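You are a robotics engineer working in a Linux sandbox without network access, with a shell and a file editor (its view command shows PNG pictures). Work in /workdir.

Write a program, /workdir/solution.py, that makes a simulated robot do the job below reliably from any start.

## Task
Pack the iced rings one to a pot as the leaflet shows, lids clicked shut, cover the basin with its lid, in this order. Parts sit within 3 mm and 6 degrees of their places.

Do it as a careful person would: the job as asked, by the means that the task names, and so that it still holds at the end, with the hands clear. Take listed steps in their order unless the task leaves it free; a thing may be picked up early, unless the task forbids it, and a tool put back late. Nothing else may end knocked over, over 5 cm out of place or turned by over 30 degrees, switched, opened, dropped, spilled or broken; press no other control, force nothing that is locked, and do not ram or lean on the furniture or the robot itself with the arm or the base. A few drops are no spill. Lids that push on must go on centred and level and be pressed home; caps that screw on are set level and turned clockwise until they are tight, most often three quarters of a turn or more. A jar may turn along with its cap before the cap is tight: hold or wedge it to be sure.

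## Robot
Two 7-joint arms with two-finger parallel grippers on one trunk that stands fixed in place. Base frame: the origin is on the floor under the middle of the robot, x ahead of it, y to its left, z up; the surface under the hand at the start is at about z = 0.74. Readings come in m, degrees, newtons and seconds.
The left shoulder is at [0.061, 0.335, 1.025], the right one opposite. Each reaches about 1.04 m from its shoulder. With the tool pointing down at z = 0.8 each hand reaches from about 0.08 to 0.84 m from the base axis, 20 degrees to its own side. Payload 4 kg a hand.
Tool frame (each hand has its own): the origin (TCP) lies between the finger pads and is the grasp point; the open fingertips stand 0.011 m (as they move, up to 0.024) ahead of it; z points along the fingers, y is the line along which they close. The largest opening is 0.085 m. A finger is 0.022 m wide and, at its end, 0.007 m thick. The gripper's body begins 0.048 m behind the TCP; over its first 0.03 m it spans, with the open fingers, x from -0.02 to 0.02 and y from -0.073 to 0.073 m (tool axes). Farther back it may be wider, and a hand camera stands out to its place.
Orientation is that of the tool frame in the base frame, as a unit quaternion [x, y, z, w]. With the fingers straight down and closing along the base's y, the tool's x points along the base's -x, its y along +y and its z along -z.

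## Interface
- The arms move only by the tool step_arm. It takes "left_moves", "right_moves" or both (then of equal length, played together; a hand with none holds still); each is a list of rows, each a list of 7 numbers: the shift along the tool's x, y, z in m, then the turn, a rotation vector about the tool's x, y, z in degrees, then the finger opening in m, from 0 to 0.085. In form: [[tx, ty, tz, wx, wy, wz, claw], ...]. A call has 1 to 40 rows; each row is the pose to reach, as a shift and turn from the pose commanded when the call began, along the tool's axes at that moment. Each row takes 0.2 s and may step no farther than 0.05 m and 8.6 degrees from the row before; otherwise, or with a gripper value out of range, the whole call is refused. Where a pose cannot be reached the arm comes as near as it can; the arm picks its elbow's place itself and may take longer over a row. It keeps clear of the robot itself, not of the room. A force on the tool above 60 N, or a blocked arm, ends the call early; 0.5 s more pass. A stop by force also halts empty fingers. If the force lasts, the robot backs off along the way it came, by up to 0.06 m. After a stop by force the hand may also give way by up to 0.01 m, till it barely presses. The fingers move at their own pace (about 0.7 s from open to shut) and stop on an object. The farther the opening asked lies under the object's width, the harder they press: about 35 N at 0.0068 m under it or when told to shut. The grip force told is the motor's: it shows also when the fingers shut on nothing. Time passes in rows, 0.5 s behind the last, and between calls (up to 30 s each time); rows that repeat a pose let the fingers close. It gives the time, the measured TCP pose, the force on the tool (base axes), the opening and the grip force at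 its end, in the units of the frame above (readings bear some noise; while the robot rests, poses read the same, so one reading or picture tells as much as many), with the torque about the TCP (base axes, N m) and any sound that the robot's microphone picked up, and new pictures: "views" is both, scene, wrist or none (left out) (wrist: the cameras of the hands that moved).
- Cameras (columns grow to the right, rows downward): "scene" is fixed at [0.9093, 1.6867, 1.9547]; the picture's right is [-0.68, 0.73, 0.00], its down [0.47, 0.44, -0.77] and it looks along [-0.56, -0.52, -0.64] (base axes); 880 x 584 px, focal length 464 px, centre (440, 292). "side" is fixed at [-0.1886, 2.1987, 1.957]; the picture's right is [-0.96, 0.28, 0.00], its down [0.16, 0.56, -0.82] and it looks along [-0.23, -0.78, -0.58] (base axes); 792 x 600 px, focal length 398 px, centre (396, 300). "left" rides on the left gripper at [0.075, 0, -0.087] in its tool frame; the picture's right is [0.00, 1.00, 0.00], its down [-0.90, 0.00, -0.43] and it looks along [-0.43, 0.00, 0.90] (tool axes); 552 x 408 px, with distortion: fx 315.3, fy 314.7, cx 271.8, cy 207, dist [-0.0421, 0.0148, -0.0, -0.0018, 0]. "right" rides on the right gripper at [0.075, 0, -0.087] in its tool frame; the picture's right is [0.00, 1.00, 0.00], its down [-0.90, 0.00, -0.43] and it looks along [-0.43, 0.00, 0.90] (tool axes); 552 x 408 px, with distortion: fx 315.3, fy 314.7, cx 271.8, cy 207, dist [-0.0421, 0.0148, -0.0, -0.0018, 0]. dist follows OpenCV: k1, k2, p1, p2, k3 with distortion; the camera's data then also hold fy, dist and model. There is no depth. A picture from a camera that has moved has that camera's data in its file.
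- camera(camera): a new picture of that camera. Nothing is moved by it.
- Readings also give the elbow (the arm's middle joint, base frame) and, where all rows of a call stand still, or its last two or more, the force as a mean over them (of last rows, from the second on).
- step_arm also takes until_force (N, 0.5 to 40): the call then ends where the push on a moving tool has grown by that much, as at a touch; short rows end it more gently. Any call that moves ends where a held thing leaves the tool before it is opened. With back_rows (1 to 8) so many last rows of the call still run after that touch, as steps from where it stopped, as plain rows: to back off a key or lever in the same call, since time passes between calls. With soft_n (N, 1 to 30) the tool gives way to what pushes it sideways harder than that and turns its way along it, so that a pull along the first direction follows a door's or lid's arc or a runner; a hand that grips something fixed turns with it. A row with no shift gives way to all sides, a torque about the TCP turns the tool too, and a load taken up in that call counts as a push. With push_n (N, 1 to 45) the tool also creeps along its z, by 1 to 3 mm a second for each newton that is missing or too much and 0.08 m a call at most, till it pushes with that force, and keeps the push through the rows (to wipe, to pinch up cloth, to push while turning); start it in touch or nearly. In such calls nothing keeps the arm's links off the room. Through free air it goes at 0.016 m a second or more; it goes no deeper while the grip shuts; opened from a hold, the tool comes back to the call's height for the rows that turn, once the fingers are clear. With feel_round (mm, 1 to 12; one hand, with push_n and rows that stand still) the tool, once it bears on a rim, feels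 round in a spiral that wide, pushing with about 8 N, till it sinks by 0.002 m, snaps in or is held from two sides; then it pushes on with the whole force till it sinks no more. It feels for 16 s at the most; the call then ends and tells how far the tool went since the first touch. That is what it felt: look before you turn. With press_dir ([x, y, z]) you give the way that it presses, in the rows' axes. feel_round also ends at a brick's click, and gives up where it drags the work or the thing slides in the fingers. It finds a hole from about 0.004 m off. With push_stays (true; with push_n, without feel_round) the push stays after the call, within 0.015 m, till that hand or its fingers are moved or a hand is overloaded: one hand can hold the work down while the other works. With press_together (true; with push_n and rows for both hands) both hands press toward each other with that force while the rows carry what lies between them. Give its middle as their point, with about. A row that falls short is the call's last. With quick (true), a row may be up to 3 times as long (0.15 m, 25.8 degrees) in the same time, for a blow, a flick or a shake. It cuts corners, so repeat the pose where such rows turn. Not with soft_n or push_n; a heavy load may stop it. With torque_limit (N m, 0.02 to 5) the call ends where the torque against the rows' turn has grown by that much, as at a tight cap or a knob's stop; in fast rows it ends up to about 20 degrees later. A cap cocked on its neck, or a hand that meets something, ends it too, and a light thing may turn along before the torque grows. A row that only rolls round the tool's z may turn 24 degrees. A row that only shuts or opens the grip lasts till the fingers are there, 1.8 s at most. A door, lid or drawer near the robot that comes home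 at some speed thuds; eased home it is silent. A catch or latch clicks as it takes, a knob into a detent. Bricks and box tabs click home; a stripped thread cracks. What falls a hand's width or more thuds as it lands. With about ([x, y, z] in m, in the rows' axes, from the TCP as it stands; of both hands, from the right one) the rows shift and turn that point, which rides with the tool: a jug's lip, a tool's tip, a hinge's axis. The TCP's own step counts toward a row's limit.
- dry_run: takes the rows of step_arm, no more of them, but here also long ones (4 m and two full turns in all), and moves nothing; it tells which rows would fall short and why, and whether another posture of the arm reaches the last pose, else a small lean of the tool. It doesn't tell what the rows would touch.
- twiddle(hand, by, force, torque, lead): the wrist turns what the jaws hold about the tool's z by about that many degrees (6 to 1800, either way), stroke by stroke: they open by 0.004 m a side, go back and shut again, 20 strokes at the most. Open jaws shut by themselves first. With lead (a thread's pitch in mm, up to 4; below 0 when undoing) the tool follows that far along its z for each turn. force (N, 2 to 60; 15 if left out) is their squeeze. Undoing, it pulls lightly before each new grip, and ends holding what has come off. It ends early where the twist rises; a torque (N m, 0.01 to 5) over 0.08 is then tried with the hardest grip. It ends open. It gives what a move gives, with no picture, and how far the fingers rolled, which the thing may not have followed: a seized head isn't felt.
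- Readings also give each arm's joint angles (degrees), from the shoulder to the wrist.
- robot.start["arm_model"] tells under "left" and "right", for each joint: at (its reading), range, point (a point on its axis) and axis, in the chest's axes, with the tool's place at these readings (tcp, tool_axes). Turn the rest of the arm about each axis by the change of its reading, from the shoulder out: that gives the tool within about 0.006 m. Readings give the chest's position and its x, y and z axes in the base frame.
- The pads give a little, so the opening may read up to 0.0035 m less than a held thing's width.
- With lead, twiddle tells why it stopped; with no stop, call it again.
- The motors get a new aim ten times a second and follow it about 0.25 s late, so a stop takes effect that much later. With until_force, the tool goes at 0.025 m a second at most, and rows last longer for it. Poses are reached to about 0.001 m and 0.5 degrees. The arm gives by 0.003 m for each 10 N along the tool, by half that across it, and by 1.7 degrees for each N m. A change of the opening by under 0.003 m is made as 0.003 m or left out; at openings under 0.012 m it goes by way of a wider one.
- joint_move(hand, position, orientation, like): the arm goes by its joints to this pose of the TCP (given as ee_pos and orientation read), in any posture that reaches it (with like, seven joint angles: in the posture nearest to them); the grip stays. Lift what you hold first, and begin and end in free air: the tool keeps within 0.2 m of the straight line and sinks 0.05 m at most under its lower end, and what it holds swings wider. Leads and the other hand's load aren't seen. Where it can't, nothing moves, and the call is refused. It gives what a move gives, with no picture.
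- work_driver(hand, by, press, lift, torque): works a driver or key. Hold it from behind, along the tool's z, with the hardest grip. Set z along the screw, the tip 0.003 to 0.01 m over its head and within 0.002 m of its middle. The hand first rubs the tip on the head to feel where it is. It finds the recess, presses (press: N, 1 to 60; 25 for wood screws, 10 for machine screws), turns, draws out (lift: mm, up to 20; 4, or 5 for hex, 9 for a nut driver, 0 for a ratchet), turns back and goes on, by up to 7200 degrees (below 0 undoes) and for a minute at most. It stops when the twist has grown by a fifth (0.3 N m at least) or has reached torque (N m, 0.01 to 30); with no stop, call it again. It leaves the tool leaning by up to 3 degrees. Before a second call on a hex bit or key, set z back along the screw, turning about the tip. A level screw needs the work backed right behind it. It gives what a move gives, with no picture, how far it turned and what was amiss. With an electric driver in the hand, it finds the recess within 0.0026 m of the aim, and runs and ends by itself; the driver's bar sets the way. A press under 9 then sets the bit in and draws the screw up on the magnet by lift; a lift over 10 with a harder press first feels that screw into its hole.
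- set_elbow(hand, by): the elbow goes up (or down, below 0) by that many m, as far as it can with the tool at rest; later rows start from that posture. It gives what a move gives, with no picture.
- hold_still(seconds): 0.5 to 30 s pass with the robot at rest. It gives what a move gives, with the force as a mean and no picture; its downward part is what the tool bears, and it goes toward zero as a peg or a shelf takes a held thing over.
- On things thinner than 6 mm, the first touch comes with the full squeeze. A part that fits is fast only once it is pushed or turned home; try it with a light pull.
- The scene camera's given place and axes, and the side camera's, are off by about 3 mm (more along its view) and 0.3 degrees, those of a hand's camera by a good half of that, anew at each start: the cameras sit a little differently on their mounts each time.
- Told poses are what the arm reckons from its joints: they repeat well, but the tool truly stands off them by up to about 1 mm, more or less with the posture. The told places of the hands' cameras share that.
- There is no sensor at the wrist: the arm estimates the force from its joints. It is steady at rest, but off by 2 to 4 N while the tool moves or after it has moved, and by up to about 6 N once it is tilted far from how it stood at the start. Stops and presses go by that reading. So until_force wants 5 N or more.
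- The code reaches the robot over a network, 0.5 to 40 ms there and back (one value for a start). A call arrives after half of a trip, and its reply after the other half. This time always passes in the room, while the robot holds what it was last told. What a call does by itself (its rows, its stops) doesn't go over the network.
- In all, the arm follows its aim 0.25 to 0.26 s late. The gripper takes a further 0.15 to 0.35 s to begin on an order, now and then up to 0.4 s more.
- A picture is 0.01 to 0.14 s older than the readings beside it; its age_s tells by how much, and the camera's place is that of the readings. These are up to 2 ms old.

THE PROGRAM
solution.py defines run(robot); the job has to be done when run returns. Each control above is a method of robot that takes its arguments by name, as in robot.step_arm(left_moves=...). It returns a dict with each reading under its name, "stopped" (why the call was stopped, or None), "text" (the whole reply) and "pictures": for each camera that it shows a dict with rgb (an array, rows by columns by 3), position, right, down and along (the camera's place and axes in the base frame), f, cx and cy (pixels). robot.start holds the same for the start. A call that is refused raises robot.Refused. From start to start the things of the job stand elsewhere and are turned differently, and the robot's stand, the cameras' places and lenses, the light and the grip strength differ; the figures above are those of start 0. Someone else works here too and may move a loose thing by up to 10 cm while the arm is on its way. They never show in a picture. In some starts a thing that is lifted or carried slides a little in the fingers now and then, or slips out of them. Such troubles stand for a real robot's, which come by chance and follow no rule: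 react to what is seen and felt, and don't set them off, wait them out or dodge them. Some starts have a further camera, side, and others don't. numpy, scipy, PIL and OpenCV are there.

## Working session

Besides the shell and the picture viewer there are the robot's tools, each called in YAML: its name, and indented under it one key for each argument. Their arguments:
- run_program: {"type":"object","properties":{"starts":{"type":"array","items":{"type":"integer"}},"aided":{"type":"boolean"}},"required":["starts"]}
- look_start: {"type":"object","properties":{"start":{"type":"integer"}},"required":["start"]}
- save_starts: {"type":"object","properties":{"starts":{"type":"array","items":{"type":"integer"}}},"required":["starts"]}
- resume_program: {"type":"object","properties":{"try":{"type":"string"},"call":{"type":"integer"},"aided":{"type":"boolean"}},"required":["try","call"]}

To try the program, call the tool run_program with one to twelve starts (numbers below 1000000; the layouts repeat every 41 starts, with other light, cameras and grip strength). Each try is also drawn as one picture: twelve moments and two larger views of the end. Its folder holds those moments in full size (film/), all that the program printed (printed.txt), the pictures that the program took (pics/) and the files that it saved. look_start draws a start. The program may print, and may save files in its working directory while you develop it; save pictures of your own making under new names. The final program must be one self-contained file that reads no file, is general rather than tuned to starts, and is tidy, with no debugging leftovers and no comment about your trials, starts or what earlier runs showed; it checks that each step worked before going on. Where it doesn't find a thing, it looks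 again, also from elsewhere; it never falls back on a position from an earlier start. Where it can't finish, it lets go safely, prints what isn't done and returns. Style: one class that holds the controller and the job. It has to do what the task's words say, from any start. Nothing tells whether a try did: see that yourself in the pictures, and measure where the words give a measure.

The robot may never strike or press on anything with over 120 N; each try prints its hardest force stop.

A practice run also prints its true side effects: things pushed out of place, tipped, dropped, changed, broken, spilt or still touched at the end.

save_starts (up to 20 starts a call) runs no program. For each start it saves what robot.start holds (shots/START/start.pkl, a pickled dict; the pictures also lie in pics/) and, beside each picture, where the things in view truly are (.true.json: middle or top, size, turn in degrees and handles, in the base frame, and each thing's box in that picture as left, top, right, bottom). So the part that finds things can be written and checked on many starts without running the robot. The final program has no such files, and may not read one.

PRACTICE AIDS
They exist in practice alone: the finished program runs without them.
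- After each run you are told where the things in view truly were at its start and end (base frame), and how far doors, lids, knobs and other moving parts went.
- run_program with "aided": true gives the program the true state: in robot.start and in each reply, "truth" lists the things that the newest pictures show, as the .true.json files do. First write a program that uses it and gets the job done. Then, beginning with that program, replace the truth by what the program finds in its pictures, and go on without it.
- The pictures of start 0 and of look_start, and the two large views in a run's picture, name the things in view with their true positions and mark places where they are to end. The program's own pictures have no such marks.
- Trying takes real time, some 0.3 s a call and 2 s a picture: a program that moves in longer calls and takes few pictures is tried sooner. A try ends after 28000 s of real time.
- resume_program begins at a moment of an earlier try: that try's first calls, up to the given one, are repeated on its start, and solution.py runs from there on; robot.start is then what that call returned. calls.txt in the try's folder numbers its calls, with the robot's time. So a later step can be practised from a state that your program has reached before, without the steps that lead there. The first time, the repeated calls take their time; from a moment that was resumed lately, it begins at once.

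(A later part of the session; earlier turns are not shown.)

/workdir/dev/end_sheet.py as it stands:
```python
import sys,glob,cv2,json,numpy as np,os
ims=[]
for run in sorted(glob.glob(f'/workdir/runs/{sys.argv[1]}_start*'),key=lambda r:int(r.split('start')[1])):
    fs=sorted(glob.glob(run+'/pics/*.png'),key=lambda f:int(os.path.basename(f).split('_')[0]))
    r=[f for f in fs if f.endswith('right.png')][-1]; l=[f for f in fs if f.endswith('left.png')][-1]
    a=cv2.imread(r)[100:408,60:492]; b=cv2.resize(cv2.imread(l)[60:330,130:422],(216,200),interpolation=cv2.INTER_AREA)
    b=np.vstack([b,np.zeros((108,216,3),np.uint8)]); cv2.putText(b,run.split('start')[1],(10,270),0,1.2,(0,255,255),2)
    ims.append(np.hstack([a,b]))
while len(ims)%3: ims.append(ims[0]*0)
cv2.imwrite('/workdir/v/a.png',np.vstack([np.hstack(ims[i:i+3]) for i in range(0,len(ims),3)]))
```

run_program:
  starts: [248,251,254,257,260,263,266,269,272,275]

```text
start 248: the program ran to its end; ended at 1275 s after 436 calls; force stops 0; side effects: none; picture: runs/052_start248/film.png
truly, at the start (base frame, m): filling board middle [0.671, -0.013, 0.748], turned -87.0 degrees; biscuit pot middle [0.442, -0.249, 0.756], turned -95.0 degrees; iced ring middle [0.507, 0.377, 0.75], turned 0.0 degrees; biscuit pot middle [0.435, -0.334, 0.756], turned -95.0 degrees; iced ring middle [0.447, 0.273, 0.75], turned 50.0 degrees; biscuit pot middle [0.425, -0.439, 0.756], turned -57.0 degrees; iced ring middle [0.507, 0.325, 0.75], turned 100.0 degrees; biscuit pot middle [0.521, -0.255, 0.756], turned -95.0 degrees; iced ring middle [0.448, 0.429, 0.75], turned 150.0 degrees; biscuit pot middle [0.514, -0.341, 0.756], turned -95.0 degrees; iced ring middle [0.507, 0.273, 0.75],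 turned -160.0 degrees; biscuit pot middle [0.507, -0.427, 0.756], turned -95.0 degrees; iced ring middle [0.447, 0.377, 0.75], turned -110.0 degrees; flavour sign middle [0.734, -0.359, 0.774], turned -95.0 degrees; pot lid middle [0.6, -0.262, 0.752], turned -95.0 degrees; pot lid middle [0.593, -0.347, 0.752], turned -95.0 degrees
truly, at the end (base frame, m): filling board middle [0.671, -0.013, 0.748], turned -87.0 degrees; biscuit pot middle [0.617, 0.064, 0.759], turned -63.0 degrees; iced ring middle [0.621, -0.016, 0.758], turned 7.0 degrees; biscuit pot middle [0.622, -0.016, 0.759], turned -61.0 degrees; iced ring middle [0.7, -0.011, 0.758], turned -51.0 degrees; biscuit pot middle [0.626, -0.095, 0.759], turned -13.0 degrees; iced ring middle [0.617, 0.063, 0.758], turned 76.0 degrees; biscuit pot middle [0.696, 0.069, 0.759], turned -86.0 degrees; iced ring middle [0.706, -0.092, 0.758], turned 82.0 degrees; biscuit pot middle [0.705, -0.091, 0.759], turned -52.0 degrees; iced ring middle [0.696, 0.069, 0.758], turned -132.0 degrees; biscuit pot middle [0.701, -0.011, 0.759], turned -71.0 degrees; iced ring middle [0.625, -0.094, 0.758], turned -143.0 degrees; flavour sign middle [0.748, -0.008, 0.777], turned -87.0 degrees; pot lid middle [0.625, -0.095, 0.775], turned -92.0 degrees; pot lid middle [0.696, 0.069, 0.774], turned -64.0 degrees
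set pot 1: the load has left the fingers
The job is done.

start 251: the program ran to its end; ended at 1153 s after 400 calls; force stops 0; side effects: none; picture: runs/052_start251/film.png
truly, at the start (base frame, m): filling board middle [0.773, 0.066, 0.748], turned -89.0 degrees; biscuit pot middle [0.536, -0.143, 0.756], turned -94.0 degrees; iced ring middle [0.607, 0.443, 0.75], turned 144.0 degrees; biscuit pot middle [0.53, -0.229, 0.756], turned -94.0 degrees; iced ring middle [0.717, 0.491, 0.75], turned -166.0 degrees; biscuit pot middle [0.523, -0.315, 0.756], turned -94.0 degrees; iced ring middle [0.638, 0.485, 0.75], turned -116.0 degrees; biscuit pot middle [0.615, -0.149, 0.756], turned -94.0 degrees; iced ring middle [0.625, 0.366, 0.75], turned -66.0 degrees; biscuit pot middle [0.609, -0.235, 0.756], turned -94.0 degrees; iced ring middle [0.668, 0.527, 0.75], turned -16.0 degrees; biscuit pot middle [0.602, -0.321, 0.756], turned -94.0 degrees; iced ring middle [0.655, 0.408, 0.75], turned 34.0 degrees; flavour sign middle [0.829, -0.252, 0.774], turned -94.0 degrees; pot lid middle [0.694, -0.155, 0.752], turned -94.0 degrees; pot lid middle [0.687, -0.241, 0.752], turned -94.0 degrees
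truly, at the end (base frame, m): filling board middle [0.773, 0.066, 0.748], turned -89.0 degrees; biscuit pot middle [0.721, 0.145, 0.759], turned -84.0 degrees; iced ring middle [0.723, 0.065, 0.758], turned 131.0 degrees; biscuit pot middle [0.725, -0.016, 0.759], turned -83.0 degrees; iced ring middle [0.803, 0.068, 0.758], turned 153.0 degrees; biscuit pot middle [0.724, 0.065, 0.759], turned -67.0 degrees; iced ring middle [0.721, 0.145, 0.758], turned -104.0 degrees; biscuit pot middle [0.803, 0.067, 0.759], turned -83.0 degrees; iced ring middle [0.804, -0.014, 0.758], turned -14.0 degrees; biscuit pot middle [0.802, 0.148, 0.759], turned -73.0 degrees; iced ring middle [0.802, 0.147, 0.758], turned -113.0 degrees; biscuit pot middle [0.805, -0.013, 0.759], turned -74.0 degrees; iced ring middle [0.725, -0.016, 0.758], turned 6.0 degrees; flavour sign middle [0.851, 0.068, 0.777], turned -89.0 degrees; pot lid middle [0.805, -0.014, 0.775], turned -94.0 degrees; pot lid middle [0.801, 0.148, 0.775], turned -70.0 degrees
The job is done.

start 254: the program ran to its end; ended at 1161 s after 398 calls; force stops 0; side effects: none; picture: runs/052_start254/film.png
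truly, at the start (base frame, m): filling board middle [0.718, 0.035, 0.748], turned -90.0 degrees; biscuit pot middle [0.467, -0.202, 0.756], turned -91.0 degrees; iced ring middle [0.706, 0.432, 0.75], turned -14.0 degrees; biscuit pot middle [0.465, -0.288, 0.756], turned -91.0 degrees; iced ring middle [0.623, 0.346, 0.75], turned 36.0 degrees; biscuit pot middle [0.445, -0.39, 0.756], turned 55.0 degrees; iced ring middle [0.694, 0.381, 0.75], turned 86.0 degrees; biscuit pot middle [0.546, -0.203, 0.756], turned -91.0 degrees; iced ring middle [0.661, 0.497, 0.75], turned 136.0 degrees; biscuit pot middle [0.544, -0.289, 0.756], turned -91.0 degrees; iced ring middle [0.681, 0.331, 0.75], turned -174.0 degrees; biscuit pot middle [0.543, -0.375, 0.756], turned -91.0 degrees; iced ring middle [0.648, 0.447, 0.75], turned -124.0 degrees; flavour sign middle [0.765, -0.294, 0.774], turned -91.0 degrees; pot lid middle [0.625, -0.205, 0.752], turned -91.0 degrees; pot lid middle [0.623, -0.291, 0.752], turned -91.0 degrees
truly, at the end (base frame, m): filling board middle [0.718, 0.035, 0.748], turned -90.0 degrees; biscuit pot middle [0.668, 0.115, 0.759], turned -70.0 degrees; iced ring middle [0.669, 0.036, 0.758], turned -73.0 degrees; biscuit pot middle [0.668, 0.035, 0.759], turned -111.0 degrees; iced ring middle [0.748, 0.036, 0.758], turned 60.0 degrees; biscuit pot middle [0.669, -0.045, 0.759], turned 75.0 degrees; iced ring middle [0.667, 0.115, 0.758], turned 49.0 degrees; biscuit pot middle [0.748, 0.116, 0.759], turned -70.0 degrees; iced ring middle [0.748, -0.045, 0.758], turned 9.0 degrees; biscuit pot middle [0.749, 0.036, 0.759], turned -82.0 degrees; iced ring middle [0.747, 0.116, 0.758], turned -124.0 degrees; biscuit pot middle [0.749,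 -0.045, 0.759], turned -71.0 degrees; iced ring middle [0.667, -0.045, 0.758], turned -142.0 degrees; flavour sign middle [0.796, 0.036, 0.777], turned -90.0 degrees; pot lid middle [0.749, -0.045, 0.775], turned -102.0 degrees; pot lid middle [0.748, 0.036, 0.775], turned -61.0 degrees
set pot 1: the pot is not where it was
The job is done.

start 257: the program ran to its end; ended at 1220 s after 428 calls; force stops 0; side effects: none; picture: runs/052_start257/film.png
truly, at the start (base frame, m): filling board middle [0.615, 0.035, 0.748], turned -90.0 degrees; biscuit pot middle [0.359, -0.171, 0.756], turned 85.0 degrees; iced ring middle [0.519, 0.373, 0.75], turned 95.0 degrees; biscuit pot middle [0.355, -0.252, 0.756], turned 0.0 degrees; iced ring middle [0.628, 0.321, 0.75], turned 145.0 degrees; biscuit pot middle [0.37, -0.347, 0.756], turned -91.0 degrees; iced ring middle [0.571, 0.377, 0.75], turned -165.0 degrees; biscuit pot middle [0.451, -0.176, 0.756], turned -91.0 degrees; iced ring middle [0.472, 0.309, 0.75], turned -115.0 degrees; biscuit pot middle [0.45, -0.262, 0.756], turned -91.0 degrees; iced ring middle [0.623, 0.381, 0.75], turned -65.0 degrees; biscuit pot middle [0.449, -0.348, 0.756], turned -91.0 degrees; iced ring middle [0.524, 0.313, 0.75], turned -15.0 degrees; flavour sign middle [0.671, -0.264, 0.774], turned -91.0 degrees; pot lid middle [0.53, -0.176, 0.752], turned -91.0 degrees; pot lid middle [0.529, -0.262, 0.752], turned -91.0 degrees
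truly, at the end (base frame, m): filling board middle [0.615, 0.035, 0.748], turned -90.0 degrees; biscuit pot middle [0.565, 0.114, 0.759], turned 39.0 degrees; iced ring middle [0.564, 0.034, 0.758], turned 17.0 degrees; biscuit pot middle [0.564, 0.035, 0.759], turned -56.0 degrees; iced ring middle [0.645, 0.035, 0.758], turned 135.0 degrees; biscuit pot middle [0.564, -0.045, 0.759], turned 6.0 degrees; iced ring middle [0.565, 0.114, 0.758], turned 123.0 degrees; biscuit pot middle [0.645, 0.114, 0.759], turned -90.0 degrees; iced ring middle [0.645, -0.045, 0.758], turned -127.0 degrees; biscuit pot middle [0.645, 0.034, 0.759], turned -71.0 degrees; iced ring middle [0.645, 0.115, 0.758], turned -117.0 degrees; biscuit pot middle [0.645, -0.044, 0.759], turned -41.0 degrees; iced ring middle [0.565, -0.045, 0.758], turned -18.0 degrees; flavour sign middle [0.693, 0.036, 0.777], turned -90.0 degrees; pot lid middle [0.645, 0.034, 0.774], turned -81.0 degrees; pot lid middle [0.565, 0.114, 0.775], turned -40.0 degrees
The job is done.

start 260: the program ran to its end; ended at 1208 s after 409 calls; force stops 0; side effects: none; picture: runs/052_start260/film.png
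truly, at the start (base frame, m): filling board middle [0.628, 0.135, 0.748], turned -89.0 degrees; biscuit pot middle [0.369, -0.143, 0.756], turned -16.0 degrees; iced ring middle [0.409, 0.483, 0.75], turned 94.0 degrees; biscuit pot middle [0.353, -0.226, 0.756], turned 167.0 degrees; iced ring middle [0.517, 0.432, 0.75], turned 144.0 degrees; biscuit pot middle [0.361, -0.328, 0.756], turned -96.0 degrees; iced ring middle [0.46, 0.488, 0.75], turned -166.0 degrees; biscuit pot middle [0.457, -0.165, 0.756], turned -96.0 degrees; iced ring middle [0.361, 0.42, 0.75], turned -116.0 degrees; biscuit pot middle [0.448, -0.251, 0.756], turned -96.0 degrees; iced ring middle [0.512, 0.492, 0.75], turned -66.0 degrees; biscuit pot middle [0.44, -0.336, 0.756], turned -96.0 degrees; iced ring middle [0.413, 0.424, 0.75], turned -16.0 degrees; flavour sign middle [0.668, -0.273, 0.774], turned -96.0 degrees; pot lid middle [0.536, -0.173, 0.752], turned -96.0 degrees; pot lid middle [0.527, -0.258, 0.752], turned -96.0 degrees
truly, at the end (base frame, m): filling board middle [0.628, 0.135, 0.748], turned -89.0 degrees; biscuit pot middle [0.576, 0.213, 0.759], turned 5.0 degrees; iced ring middle [0.577, 0.133, 0.758], turned 16.0 degrees; biscuit pot middle [0.578, 0.134, 0.759], turned 119.0 degrees; iced ring middle [0.658, 0.135, 0.758], turned 147.0 degrees; biscuit pot middle [0.58, 0.053, 0.759], turned 16.0 degrees; iced ring middle [0.576, 0.214, 0.758], turned 136.0 degrees; biscuit pot middle [0.657, 0.216, 0.759], turned -75.0 degrees; iced ring middle [0.66, 0.055, 0.758], turned 114.0 degrees; biscuit pot middle [0.658, 0.135, 0.759], turned -64.0 degrees; iced ring middle [0.657, 0.216, 0.758], turned -106.0 degrees; biscuit pot middle [0.66, 0.055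, 0.759], turned -15.0 degrees; iced ring middle [0.579, 0.052, 0.758], turned 7.0 degrees; flavour sign middle [0.706, 0.137, 0.777], turned -89.0 degrees; pot lid middle [0.66, 0.055, 0.774], turned -94.0 degrees; pot lid middle [0.576, 0.213, 0.775], turned -33.0 degrees
The job is done.

start 263: the program ran to its end; ended at 1174 s after 415 calls; force stops 0; side effects: none; picture: runs/052_start263/film.png
truly, at the start (base frame, m): filling board middle [0.672, 0.032, 0.748], turned -92.0 degrees; biscuit pot middle [0.419, -0.192, 0.756], turned -90.0 degrees; iced ring middle [0.635, 0.409, 0.75], turned 5.0 degrees; biscuit pot middle [0.395, -0.304, 0.756], turned -19.0 degrees; iced ring middle [0.585, 0.3, 0.75], turned 55.0 degrees; biscuit pot middle [0.419, -0.389, 0.756], turned 49.0 degrees; iced ring middle [0.64, 0.357, 0.75], turned 105.0 degrees; biscuit pot middle [0.498, -0.192, 0.756], turned -90.0 degrees; iced ring middle [0.57, 0.455, 0.75], turned 155.0 degrees; biscuit pot middle [0.498, -0.278, 0.756], turned -90.0 degrees; iced ring middle [0.645, 0.306, 0.75], turned -155.0 degrees; biscuit pot middle [0.498, -0.364, 0.756], turned -90.0 degrees; iced ring middle [0.575, 0.403, 0.75], turned -105.0 degrees; flavour sign middle [0.719, -0.277, 0.774], turned -90.0 degrees; pot lid middle [0.577, -0.191, 0.752], turned -90.0 degrees; pot lid middle [0.577, -0.277, 0.752], turned -90.0 degrees
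truly, at the end (base frame, m): filling board middle [0.672, 0.032, 0.748], turned -92.0 degrees; biscuit pot middle [0.625, 0.114, 0.759], turned -122.0 degrees; iced ring middle [0.623, 0.033, 0.758], turned 10.0 degrees; biscuit pot middle [0.619, -0.046, 0.759], turned -61.0 degrees; iced ring middle [0.703, 0.03, 0.758], turned 61.0 degrees; biscuit pot middle [0.622, 0.034, 0.759], turned 88.0 degrees; iced ring middle [0.624, 0.113, 0.758], turned 75.0 degrees; biscuit pot middle [0.705, 0.11, 0.759], turned -72.0 degrees; iced ring middle [0.699, -0.05, 0.758], turned 83.0 degrees; biscuit pot middle [0.702, 0.031, 0.759], turned -92.0 degrees; iced ring middle [0.706, 0.11, 0.758], turned -120.0 degrees; biscuit pot middle [0.699, -0.05, 0.759], turned -82.0 degrees; iced ring middle [0.618, -0.046, 0.758], turned -137.0 degrees; flavour sign middle [0.75, 0.03, 0.777], turned -92.0 degrees; pot lid middle [0.699, -0.05, 0.775], turned -92.0 degrees; pot lid middle [0.705, 0.11, 0.774], turned -62.0 degrees
shut pot 6: the lid is not where it was
The job is done.

start 266: the program ran to its end; ended at 1148 s after 394 calls; force stops 0; side effects: none; picture: runs/052_start266/film.png
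truly, at the start (base frame, m): filling board middle [0.776, 0.004, 0.748], turned -90.0 degrees; biscuit pot middle [0.51, -0.265, 0.756], turned -87.0 degrees; iced ring middle [0.66, 0.33, 0.75], turned -118.0 degrees; biscuit pot middle [0.514, -0.351, 0.756], turned -87.0 degrees; iced ring middle [0.596, 0.432, 0.75], turned -68.0 degrees; biscuit pot middle [0.519, -0.437, 0.756], turned -87.0 degrees; iced ring middle [0.614, 0.354, 0.75], turned -18.0 degrees; biscuit pot middle [0.589, -0.261, 0.756], turned -87.0 degrees; iced ring middle [0.734, 0.358, 0.75], turned 32.0 degrees; biscuit pot middle [0.593, -0.347, 0.756], turned -87.0 degrees; iced ring middle [0.568, 0.379, 0.75], turned 82.0 degrees; biscuit pot middle [0.598, -0.433, 0.756], turned -87.0 degrees; iced ring middle [0.688, 0.382, 0.75], turned 132.0 degrees; flavour sign middle [0.814, -0.335, 0.774], turned -87.0 degrees; pot lid middle [0.668, -0.257, 0.752], turned -87.0 degrees; pot lid middle [0.672, -0.343, 0.752], turned -87.0 degrees
truly, at the end (base frame, m): filling board middle [0.776, 0.004, 0.748], turned -90.0 degrees; biscuit pot middle [0.726, 0.004, 0.759], turned -77.0 degrees; iced ring middle [0.726, 0.003, 0.758], turned -70.0 degrees; biscuit pot middle [0.726, -0.076, 0.759], turned -77.0 degrees; iced ring middle [0.805, 0.004, 0.758], turned -78.0 degrees; biscuit pot middle [0.727, 0.084, 0.759], turned -48.0 degrees; iced ring middle [0.727, 0.084, 0.758], turned -94.0 degrees; biscuit pot middle [0.806, -0.075, 0.759], turned -78.0 degrees; biscuit pot middle [0.807, 0.004, 0.759], turned -68.0 degrees; iced ring middle [0.807, 0.084, 0.758], turned 115.0 degrees; biscuit pot middle [0.806, 0.084, 0.759], turned -48.0 degrees; flavour sign middle [0.854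, 0.004, 0.777], turned -91.0 degrees; pot lid middle [0.726, 0.004, 0.774], turned -88.0 degrees; pot lid middle [0.807, 0.005, 0.775], turned -57.0 degrees; pot lid middle [0.806, -0.075, 0.775], turned -37.0 degrees; pot lid middle [0.726, -0.076, 0.774], turned 127.0 degrees
The job is done.

start 269: the program ran to its end; ended at 1441 s after 488 calls; force stops 0; side effects: none; picture: runs/052_start269/film.png
truly, at the start (base frame, m): filling board middle [0.777, 0.121, 0.748], turned -89.0 degrees; biscuit pot middle [0.509, -0.105, 0.756], turned -87.0 degrees; iced ring middle [0.606, 0.506, 0.75], turned 105.0 degrees; biscuit pot middle [0.513, -0.191, 0.756], turned -87.0 degrees; iced ring middle [0.722, 0.475, 0.75], turned 155.0 degrees; biscuit pot middle [0.518, -0.277, 0.756], turned -87.0 degrees; iced ring middle [0.657, 0.52, 0.75], turned -155.0 degrees; biscuit pot middle [0.588, -0.101, 0.756], turned -87.0 degrees; iced ring middle [0.571, 0.435, 0.75], turned -105.0 degrees; biscuit pot middle [0.592, -0.187, 0.756], turned -87.0 degrees; iced ring middle [0.707, 0.533, 0.75], turned -55.0 degrees; biscuit pot middle [0.597, -0.273, 0.756], turned -87.0 degrees; iced ring middle [0.621, 0.448, 0.75], turned -5.0 degrees; flavour sign middle [0.813, -0.175, 0.774], turned -87.0 degrees; pot lid middle [0.667, -0.097, 0.752], turned -87.0 degrees; pot lid middle [0.671, -0.183, 0.752], turned -87.0 degrees
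truly, at the end (base frame, m): filling board middle [0.776, 0.12, 0.748], turned -89.0 degrees; biscuit pot middle [0.807, 0.121, 0.759], turned -87.0 degrees; iced ring middle [0.726, 0.118, 0.758], turned 17.0 degrees; biscuit pot middle [0.808, 0.039, 0.759], turned -76.0 degrees; iced ring middle [0.807, 0.121, 0.758], turned 144.0 degrees; biscuit pot middle [0.725, 0.199, 0.759], turned -56.0 degrees; iced ring middle [0.725, 0.199, 0.758], turned 115.0 degrees; biscuit pot middle [0.726, 0.118, 0.759], turned -75.0 degrees; iced ring middle [0.808, 0.041, 0.758], turned -126.0 degrees; biscuit pot middle [0.728, 0.039, 0.759], turned -75.0 degrees; iced ring middle [0.804, 0.201, 0.758], turned -114.0 degrees; biscuit pot middle [0.805, 0.2, 0.759], turned -66.0 degrees; iced ring middle [0.728, 0.039, 0.758], turned 5.0 degrees; flavour sign middle [0.854, 0.121, 0.777], turned -89.0 degrees; pot lid middle [0.807, 0.121, 0.774], turned -86.0 degrees; pot lid middle [0.805, 0.2, 0.774], turned -56.0 degrees
fill pot 4: the ring cannot be lined up with its place
fill pot 3: something is in the way at the ring
shut pot 1: the lid is not where it was
The job is done.

start 272: the program ran to its end; ended at 1269 s after 449 calls; force stops 0; side effects: none; picture: runs/052_start272/film.png
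truly, at the start (base frame, m): filling board middle [0.62, 0.074, 0.748], turned -93.0 degrees; biscuit pot middle [0.376, -0.149, 0.756], turned -87.0 degrees; iced ring middle [0.525, 0.498, 0.75], turned 47.0 degrees; biscuit pot middle [0.381, -0.235, 0.756], turned -87.0 degrees; iced ring middle [0.56, 0.383, 0.75], turned 97.0 degrees; biscuit pot middle [0.386, -0.32, 0.756], turned -87.0 degrees; iced ring middle [0.563, 0.462, 0.75], turned 147.0 degrees; biscuit pot middle [0.455, -0.144, 0.756], turned -87.0 degrees; iced ring middle [0.446, 0.49, 0.75], turned -163.0 degrees; biscuit pot middle [0.46, -0.23, 0.756], turned -87.0 degrees; iced ring middle [0.601, 0.427, 0.75], turned -113.0 degrees; biscuit pot middle [0.471, -0.338, 0.756], turned -75.0 degrees; iced ring middle [0.484, 0.455, 0.75], turned -63.0 degrees; flavour sign middle [0.68, -0.217, 0.774], turned -87.0 degrees; pot lid middle [0.534, -0.14, 0.752], turned -87.0 degrees; pot lid middle [0.538, -0.225, 0.752], turned -87.0 degrees
truly, at the end (base frame, m): filling board middle [0.62, 0.074, 0.748], turned -93.0 degrees; biscuit pot middle [0.574, 0.156, 0.759], turned -69.0 degrees; iced ring middle [0.57, 0.076, 0.758], turned 18.0 degrees; biscuit pot middle [0.57, 0.077, 0.759], turned 1.0 degrees; iced ring middle [0.65, 0.073, 0.758], turned 143.0 degrees; biscuit pot middle [0.566, -0.004, 0.759], turned 20.0 degrees; iced ring middle [0.574, 0.156, 0.758], turned 113.0 degrees; biscuit pot middle [0.654, 0.152, 0.759], turned -99.0 degrees; iced ring middle [0.646, -0.008, 0.758], turned -143.0 degrees; biscuit pot middle [0.65, 0.072, 0.759], turned -86.0 degrees; iced ring middle [0.654, 0.152, 0.758], turned -107.0 degrees; biscuit pot middle [0.646, -0.008, 0.759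], turned -8.0 degrees; iced ring middle [0.566, -0.003, 0.758], turned -139.0 degrees; flavour sign middle [0.697, 0.07, 0.777], turned -93.0 degrees; pot lid middle [0.646, -0.008, 0.775], turned -89.0 degrees; pot lid middle [0.65, 0.072, 0.775], turned -60.0 degrees
set pot 2: the pot is not where it was
The job is done.

start 275: the program ran to its end; ended at 1352 s after 461 calls; force stops 0; side effects: none; picture: runs/052_start275/film.png
truly, at the start (base frame, m): filling board middle [0.719, -0.01, 0.748], turned -89.0 degrees; biscuit pot middle [0.48, -0.228, 0.756], turned -96.0 degrees; iced ring middle [0.548, 0.357, 0.75], turned 79.0 degrees; biscuit pot middle [0.448, -0.302, 0.756], turned 106.0 degrees; iced ring middle [0.639, 0.279, 0.75], turned 129.0 degrees; biscuit pot middle [0.451, -0.424, 0.756], turned -145.0 degrees; iced ring middle [0.599, 0.347, 0.75], turned 179.0 degrees; biscuit pot middle [0.559, -0.237, 0.756], turned -96.0 degrees; iced ring middle [0.486, 0.307, 0.75], turned -131.0 degrees; biscuit pot middle [0.55, -0.322, 0.756], turned -96.0 degrees; iced ring middle [0.65, 0.338, 0.75], turned -81.0 degrees; biscuit pot middle [0.541, -0.408, 0.756], turned -96.0 degrees; iced ring middle [0.537, 0.298, 0.75], turned -31.0 degrees; flavour sign middle [0.77, -0.346, 0.774], turned -96.0 degrees; pot lid middle [0.638, -0.245, 0.752], turned -96.0 degrees; pot lid middle [0.628, -0.331, 0.752], turned -96.0 degrees
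truly, at the end (base frame, m): filling board middle [0.719, -0.01, 0.748], turned -89.0 degrees; biscuit pot middle [0.667, 0.069, 0.759], turned -72.0 degrees; iced ring middle [0.668, -0.012, 0.758], turned 13.0 degrees; biscuit pot middle [0.67, -0.091, 0.759], turned 174.0 degrees; iced ring middle [0.748, -0.01, 0.758], turned 137.0 degrees; biscuit pot middle [0.669, -0.012, 0.759], turned -144.0 degrees; iced ring middle [0.667, 0.068, 0.758], turned 107.0 degrees; biscuit pot middle [0.746, 0.07, 0.759], turned -75.0 degrees; biscuit pot middle [0.75, -0.09, 0.759], turned -74.0 degrees; iced ring middle [0.746, 0.07, 0.758], turned -123.0 degrees; biscuit pot middle [0.748, -0.01, 0.759], turned -65.0 degrees; iced ring middle [0.67, -0.093, 0.758], turned -9.0 degrees; flavour sign middle [0.796, -0.009, 0.777], turned -89.0 degrees; pot lid middle [0.75, -0.091, 0.775], turned -95.0 degrees; pot lid middle [0.748, -0.01, 0.775], turned -76.0 degrees; pot lid middle [0.668, -0.012, 0.775], turned -38.0 degrees
set pot 6: the pot is not where it was
shut pot 5: the load has left the fingers
cover the basin: the load has left the fingers
The job is done.
```

```bash
cd /workdir; python3 dev/end_sheet.py 052; cmp solution.py runs/052_start275/solution.py && echo same; grep -n -i -E "trial|debug|start [0-9]|open\(|truth|pickle" solution.py
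```

```text
same
```

View /workdir/v/a.png

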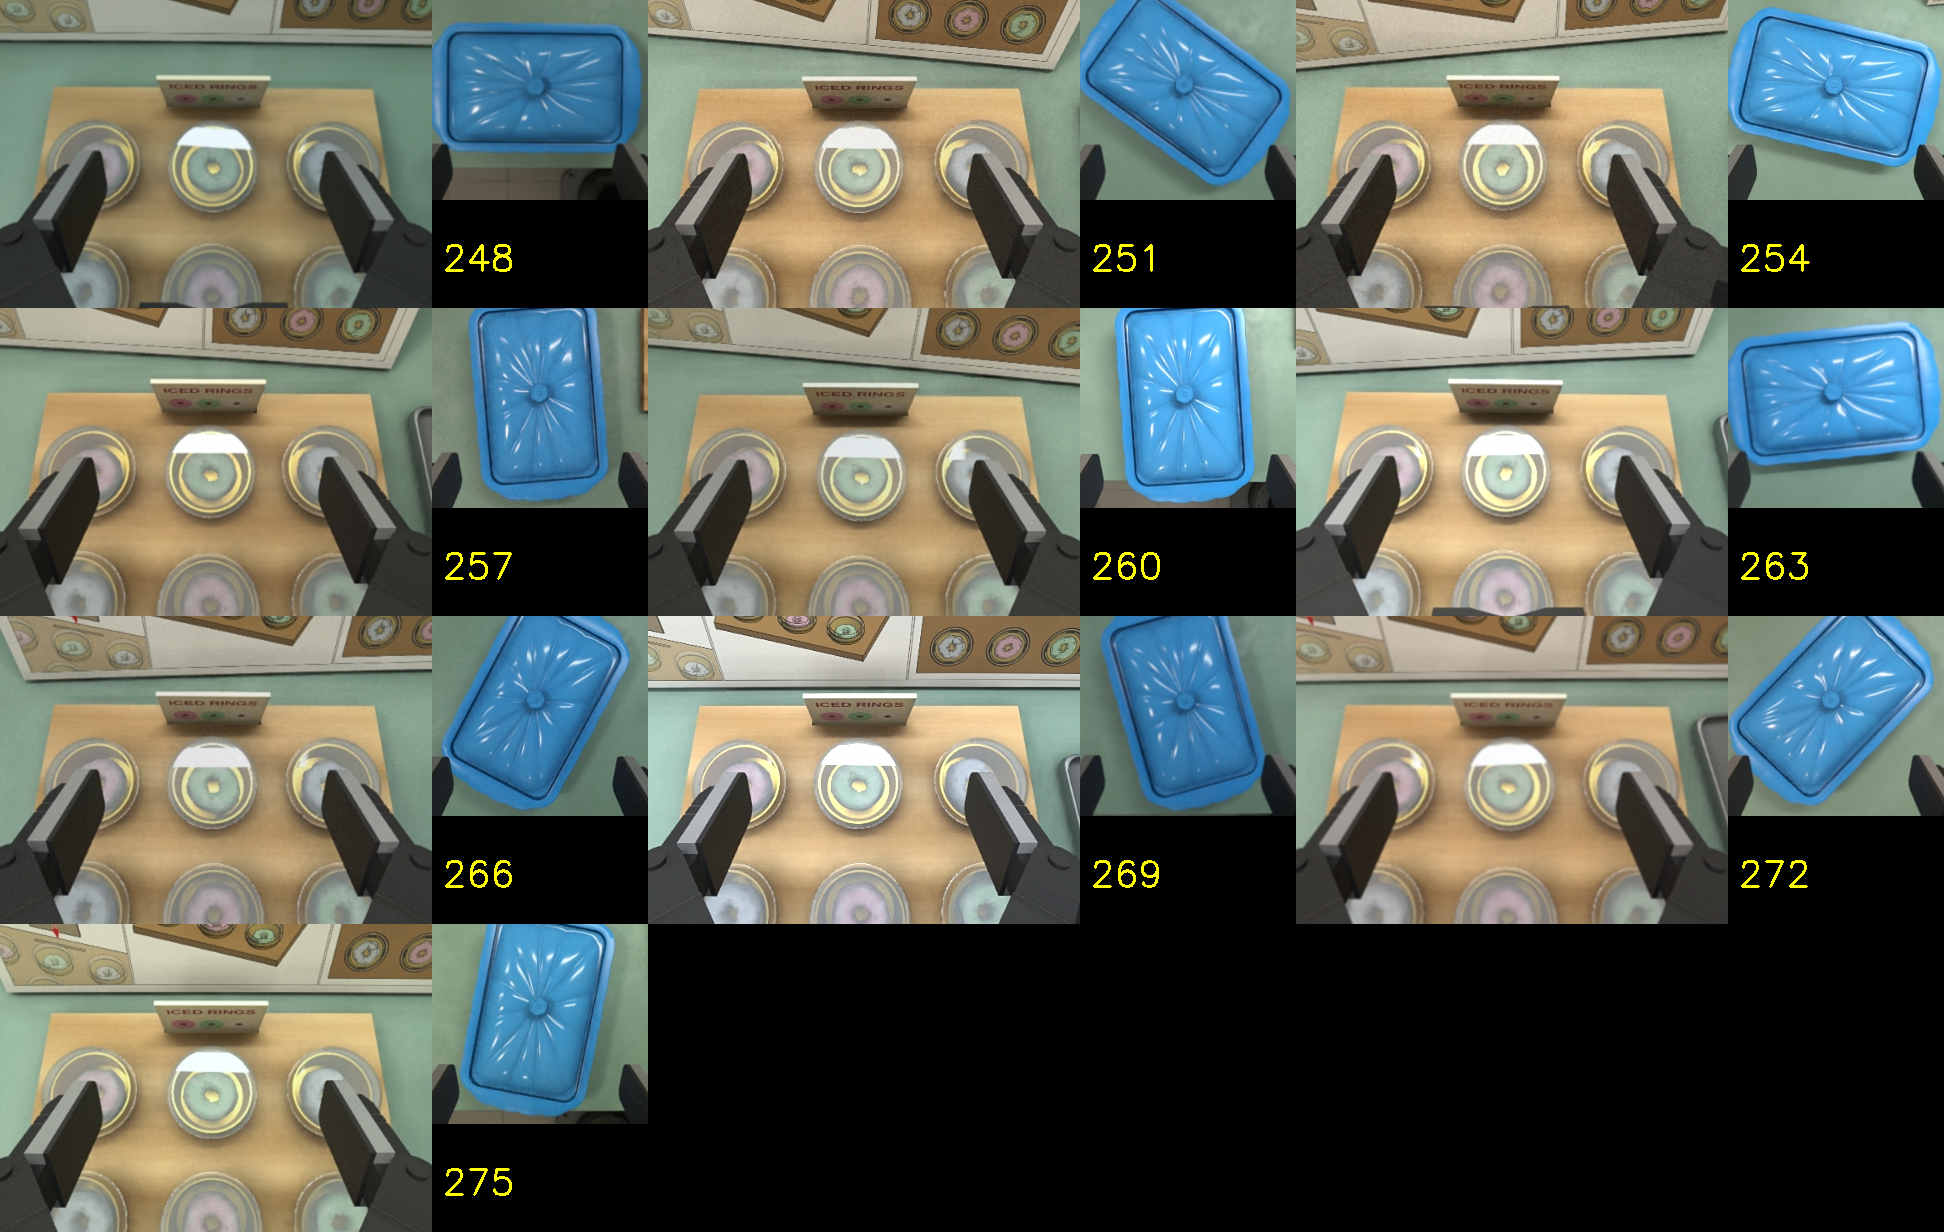

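```bash
python3 - <<'E'
import numpy as np
# board x y turn | sign | pots, rings, lids as reported at the end (mm)
D={248:"671 -13 -87|748 -8|617 64 621 -16 622 -16 700 -11 626 -95 617 63 696 69 706 -92 705 -91 696 69 701 -11 625 -94 625 -95 696 69",
251:"773 66 -89|851 68|721 145 723 65 725 -16 803 68 724 65 721 145 803 67 804 -14 802 148 802 147 805 -13 725 -16 805 -14 801 148",
254:"718 35 -90|796 36|668 115 669 36 668 35 748 36 669 -45 667 115 748 116 748 -45 749 36 747 116 749 -45 667 -45 749 -45 748 36",
257:"615 35 -90|693 36|565 114 564 34 564 35 645 35 564 -45 565 114 645 114 645 -45 645 34 645 115 645 -44 565 -45 645 34 565 114",
260:"628 135 -89|706 137|576 213 577 133 578 134 658 135 580 53 576 214 657 216 660 55 658 135 657 216 660 55 579 52 660 55 576 213",
263:"672 32 -92|750 30|625 114 623 33 619 -46 703 30 622 34 624 113 705 110 699 -50 702 31 706 110 699 -50 618 -46 699 -50 705 110",
266:"776 4 -90|854 4|726 4 726 3 726 -76 805 4 727 84 727 84 806 -75 807 4 807 84 806 84 726 4 807 5 806 -75 726 -76",
269:"776 120 -89|854 121|807 121 726 118 808 39 807 121 725 199 725 199 726 118 808 41 728 39 804 201 805 200 728 39 807 121 805 200",
272:"620 74 -93|697 70|574 156 570 76 570 77 650 73 566 -4 574 156 654 152 646 -8 650 72 654 152 646 -8 566 -3 646 -8 650 72",
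275:"719 -10 -89|796 -9|667 69 668 -12 670 -91 748 -10 669 -12 667 68 746 70 750 -90 746 70 748 -10 670 -93 750 -91 748 -10 668 -12"}
for k,v in D.items():
    b,s,p=[np.array(x.split(),float) for x in v.split('|')]; a=np.radians(b[2]+90); R=np.array([[np.cos(a),-np.sin(a)],[np.sin(a),np.cos(a)]])
    W=np.array([(x,y) for x in(30,-50) for y in(80,0,-80)])@R.T+b[:2]
    print(k,'worst part',np.linalg.norm(p.reshape(-1,1,2)-W,axis=2).min(1).max().round(1),'sign',np.linalg.norm(s-b[:2]-R@[78,0]).round(1))
E
```

```text
248 worst part 1.5 sign 1.3
251 worst part 1.6 sign 0.6
254 worst part 1.4 sign 1.0
257 worst part 1.4 sign 1.0
260 worst part 2.2 sign 0.6
263 worst part 1.5 sign 0.7
266 worst part 1.4 sign 0.0
269 worst part 1.7 sign 0.4
272 worst part 0.7 sign 0.9
275 worst part 2.2 sign 1.1
```

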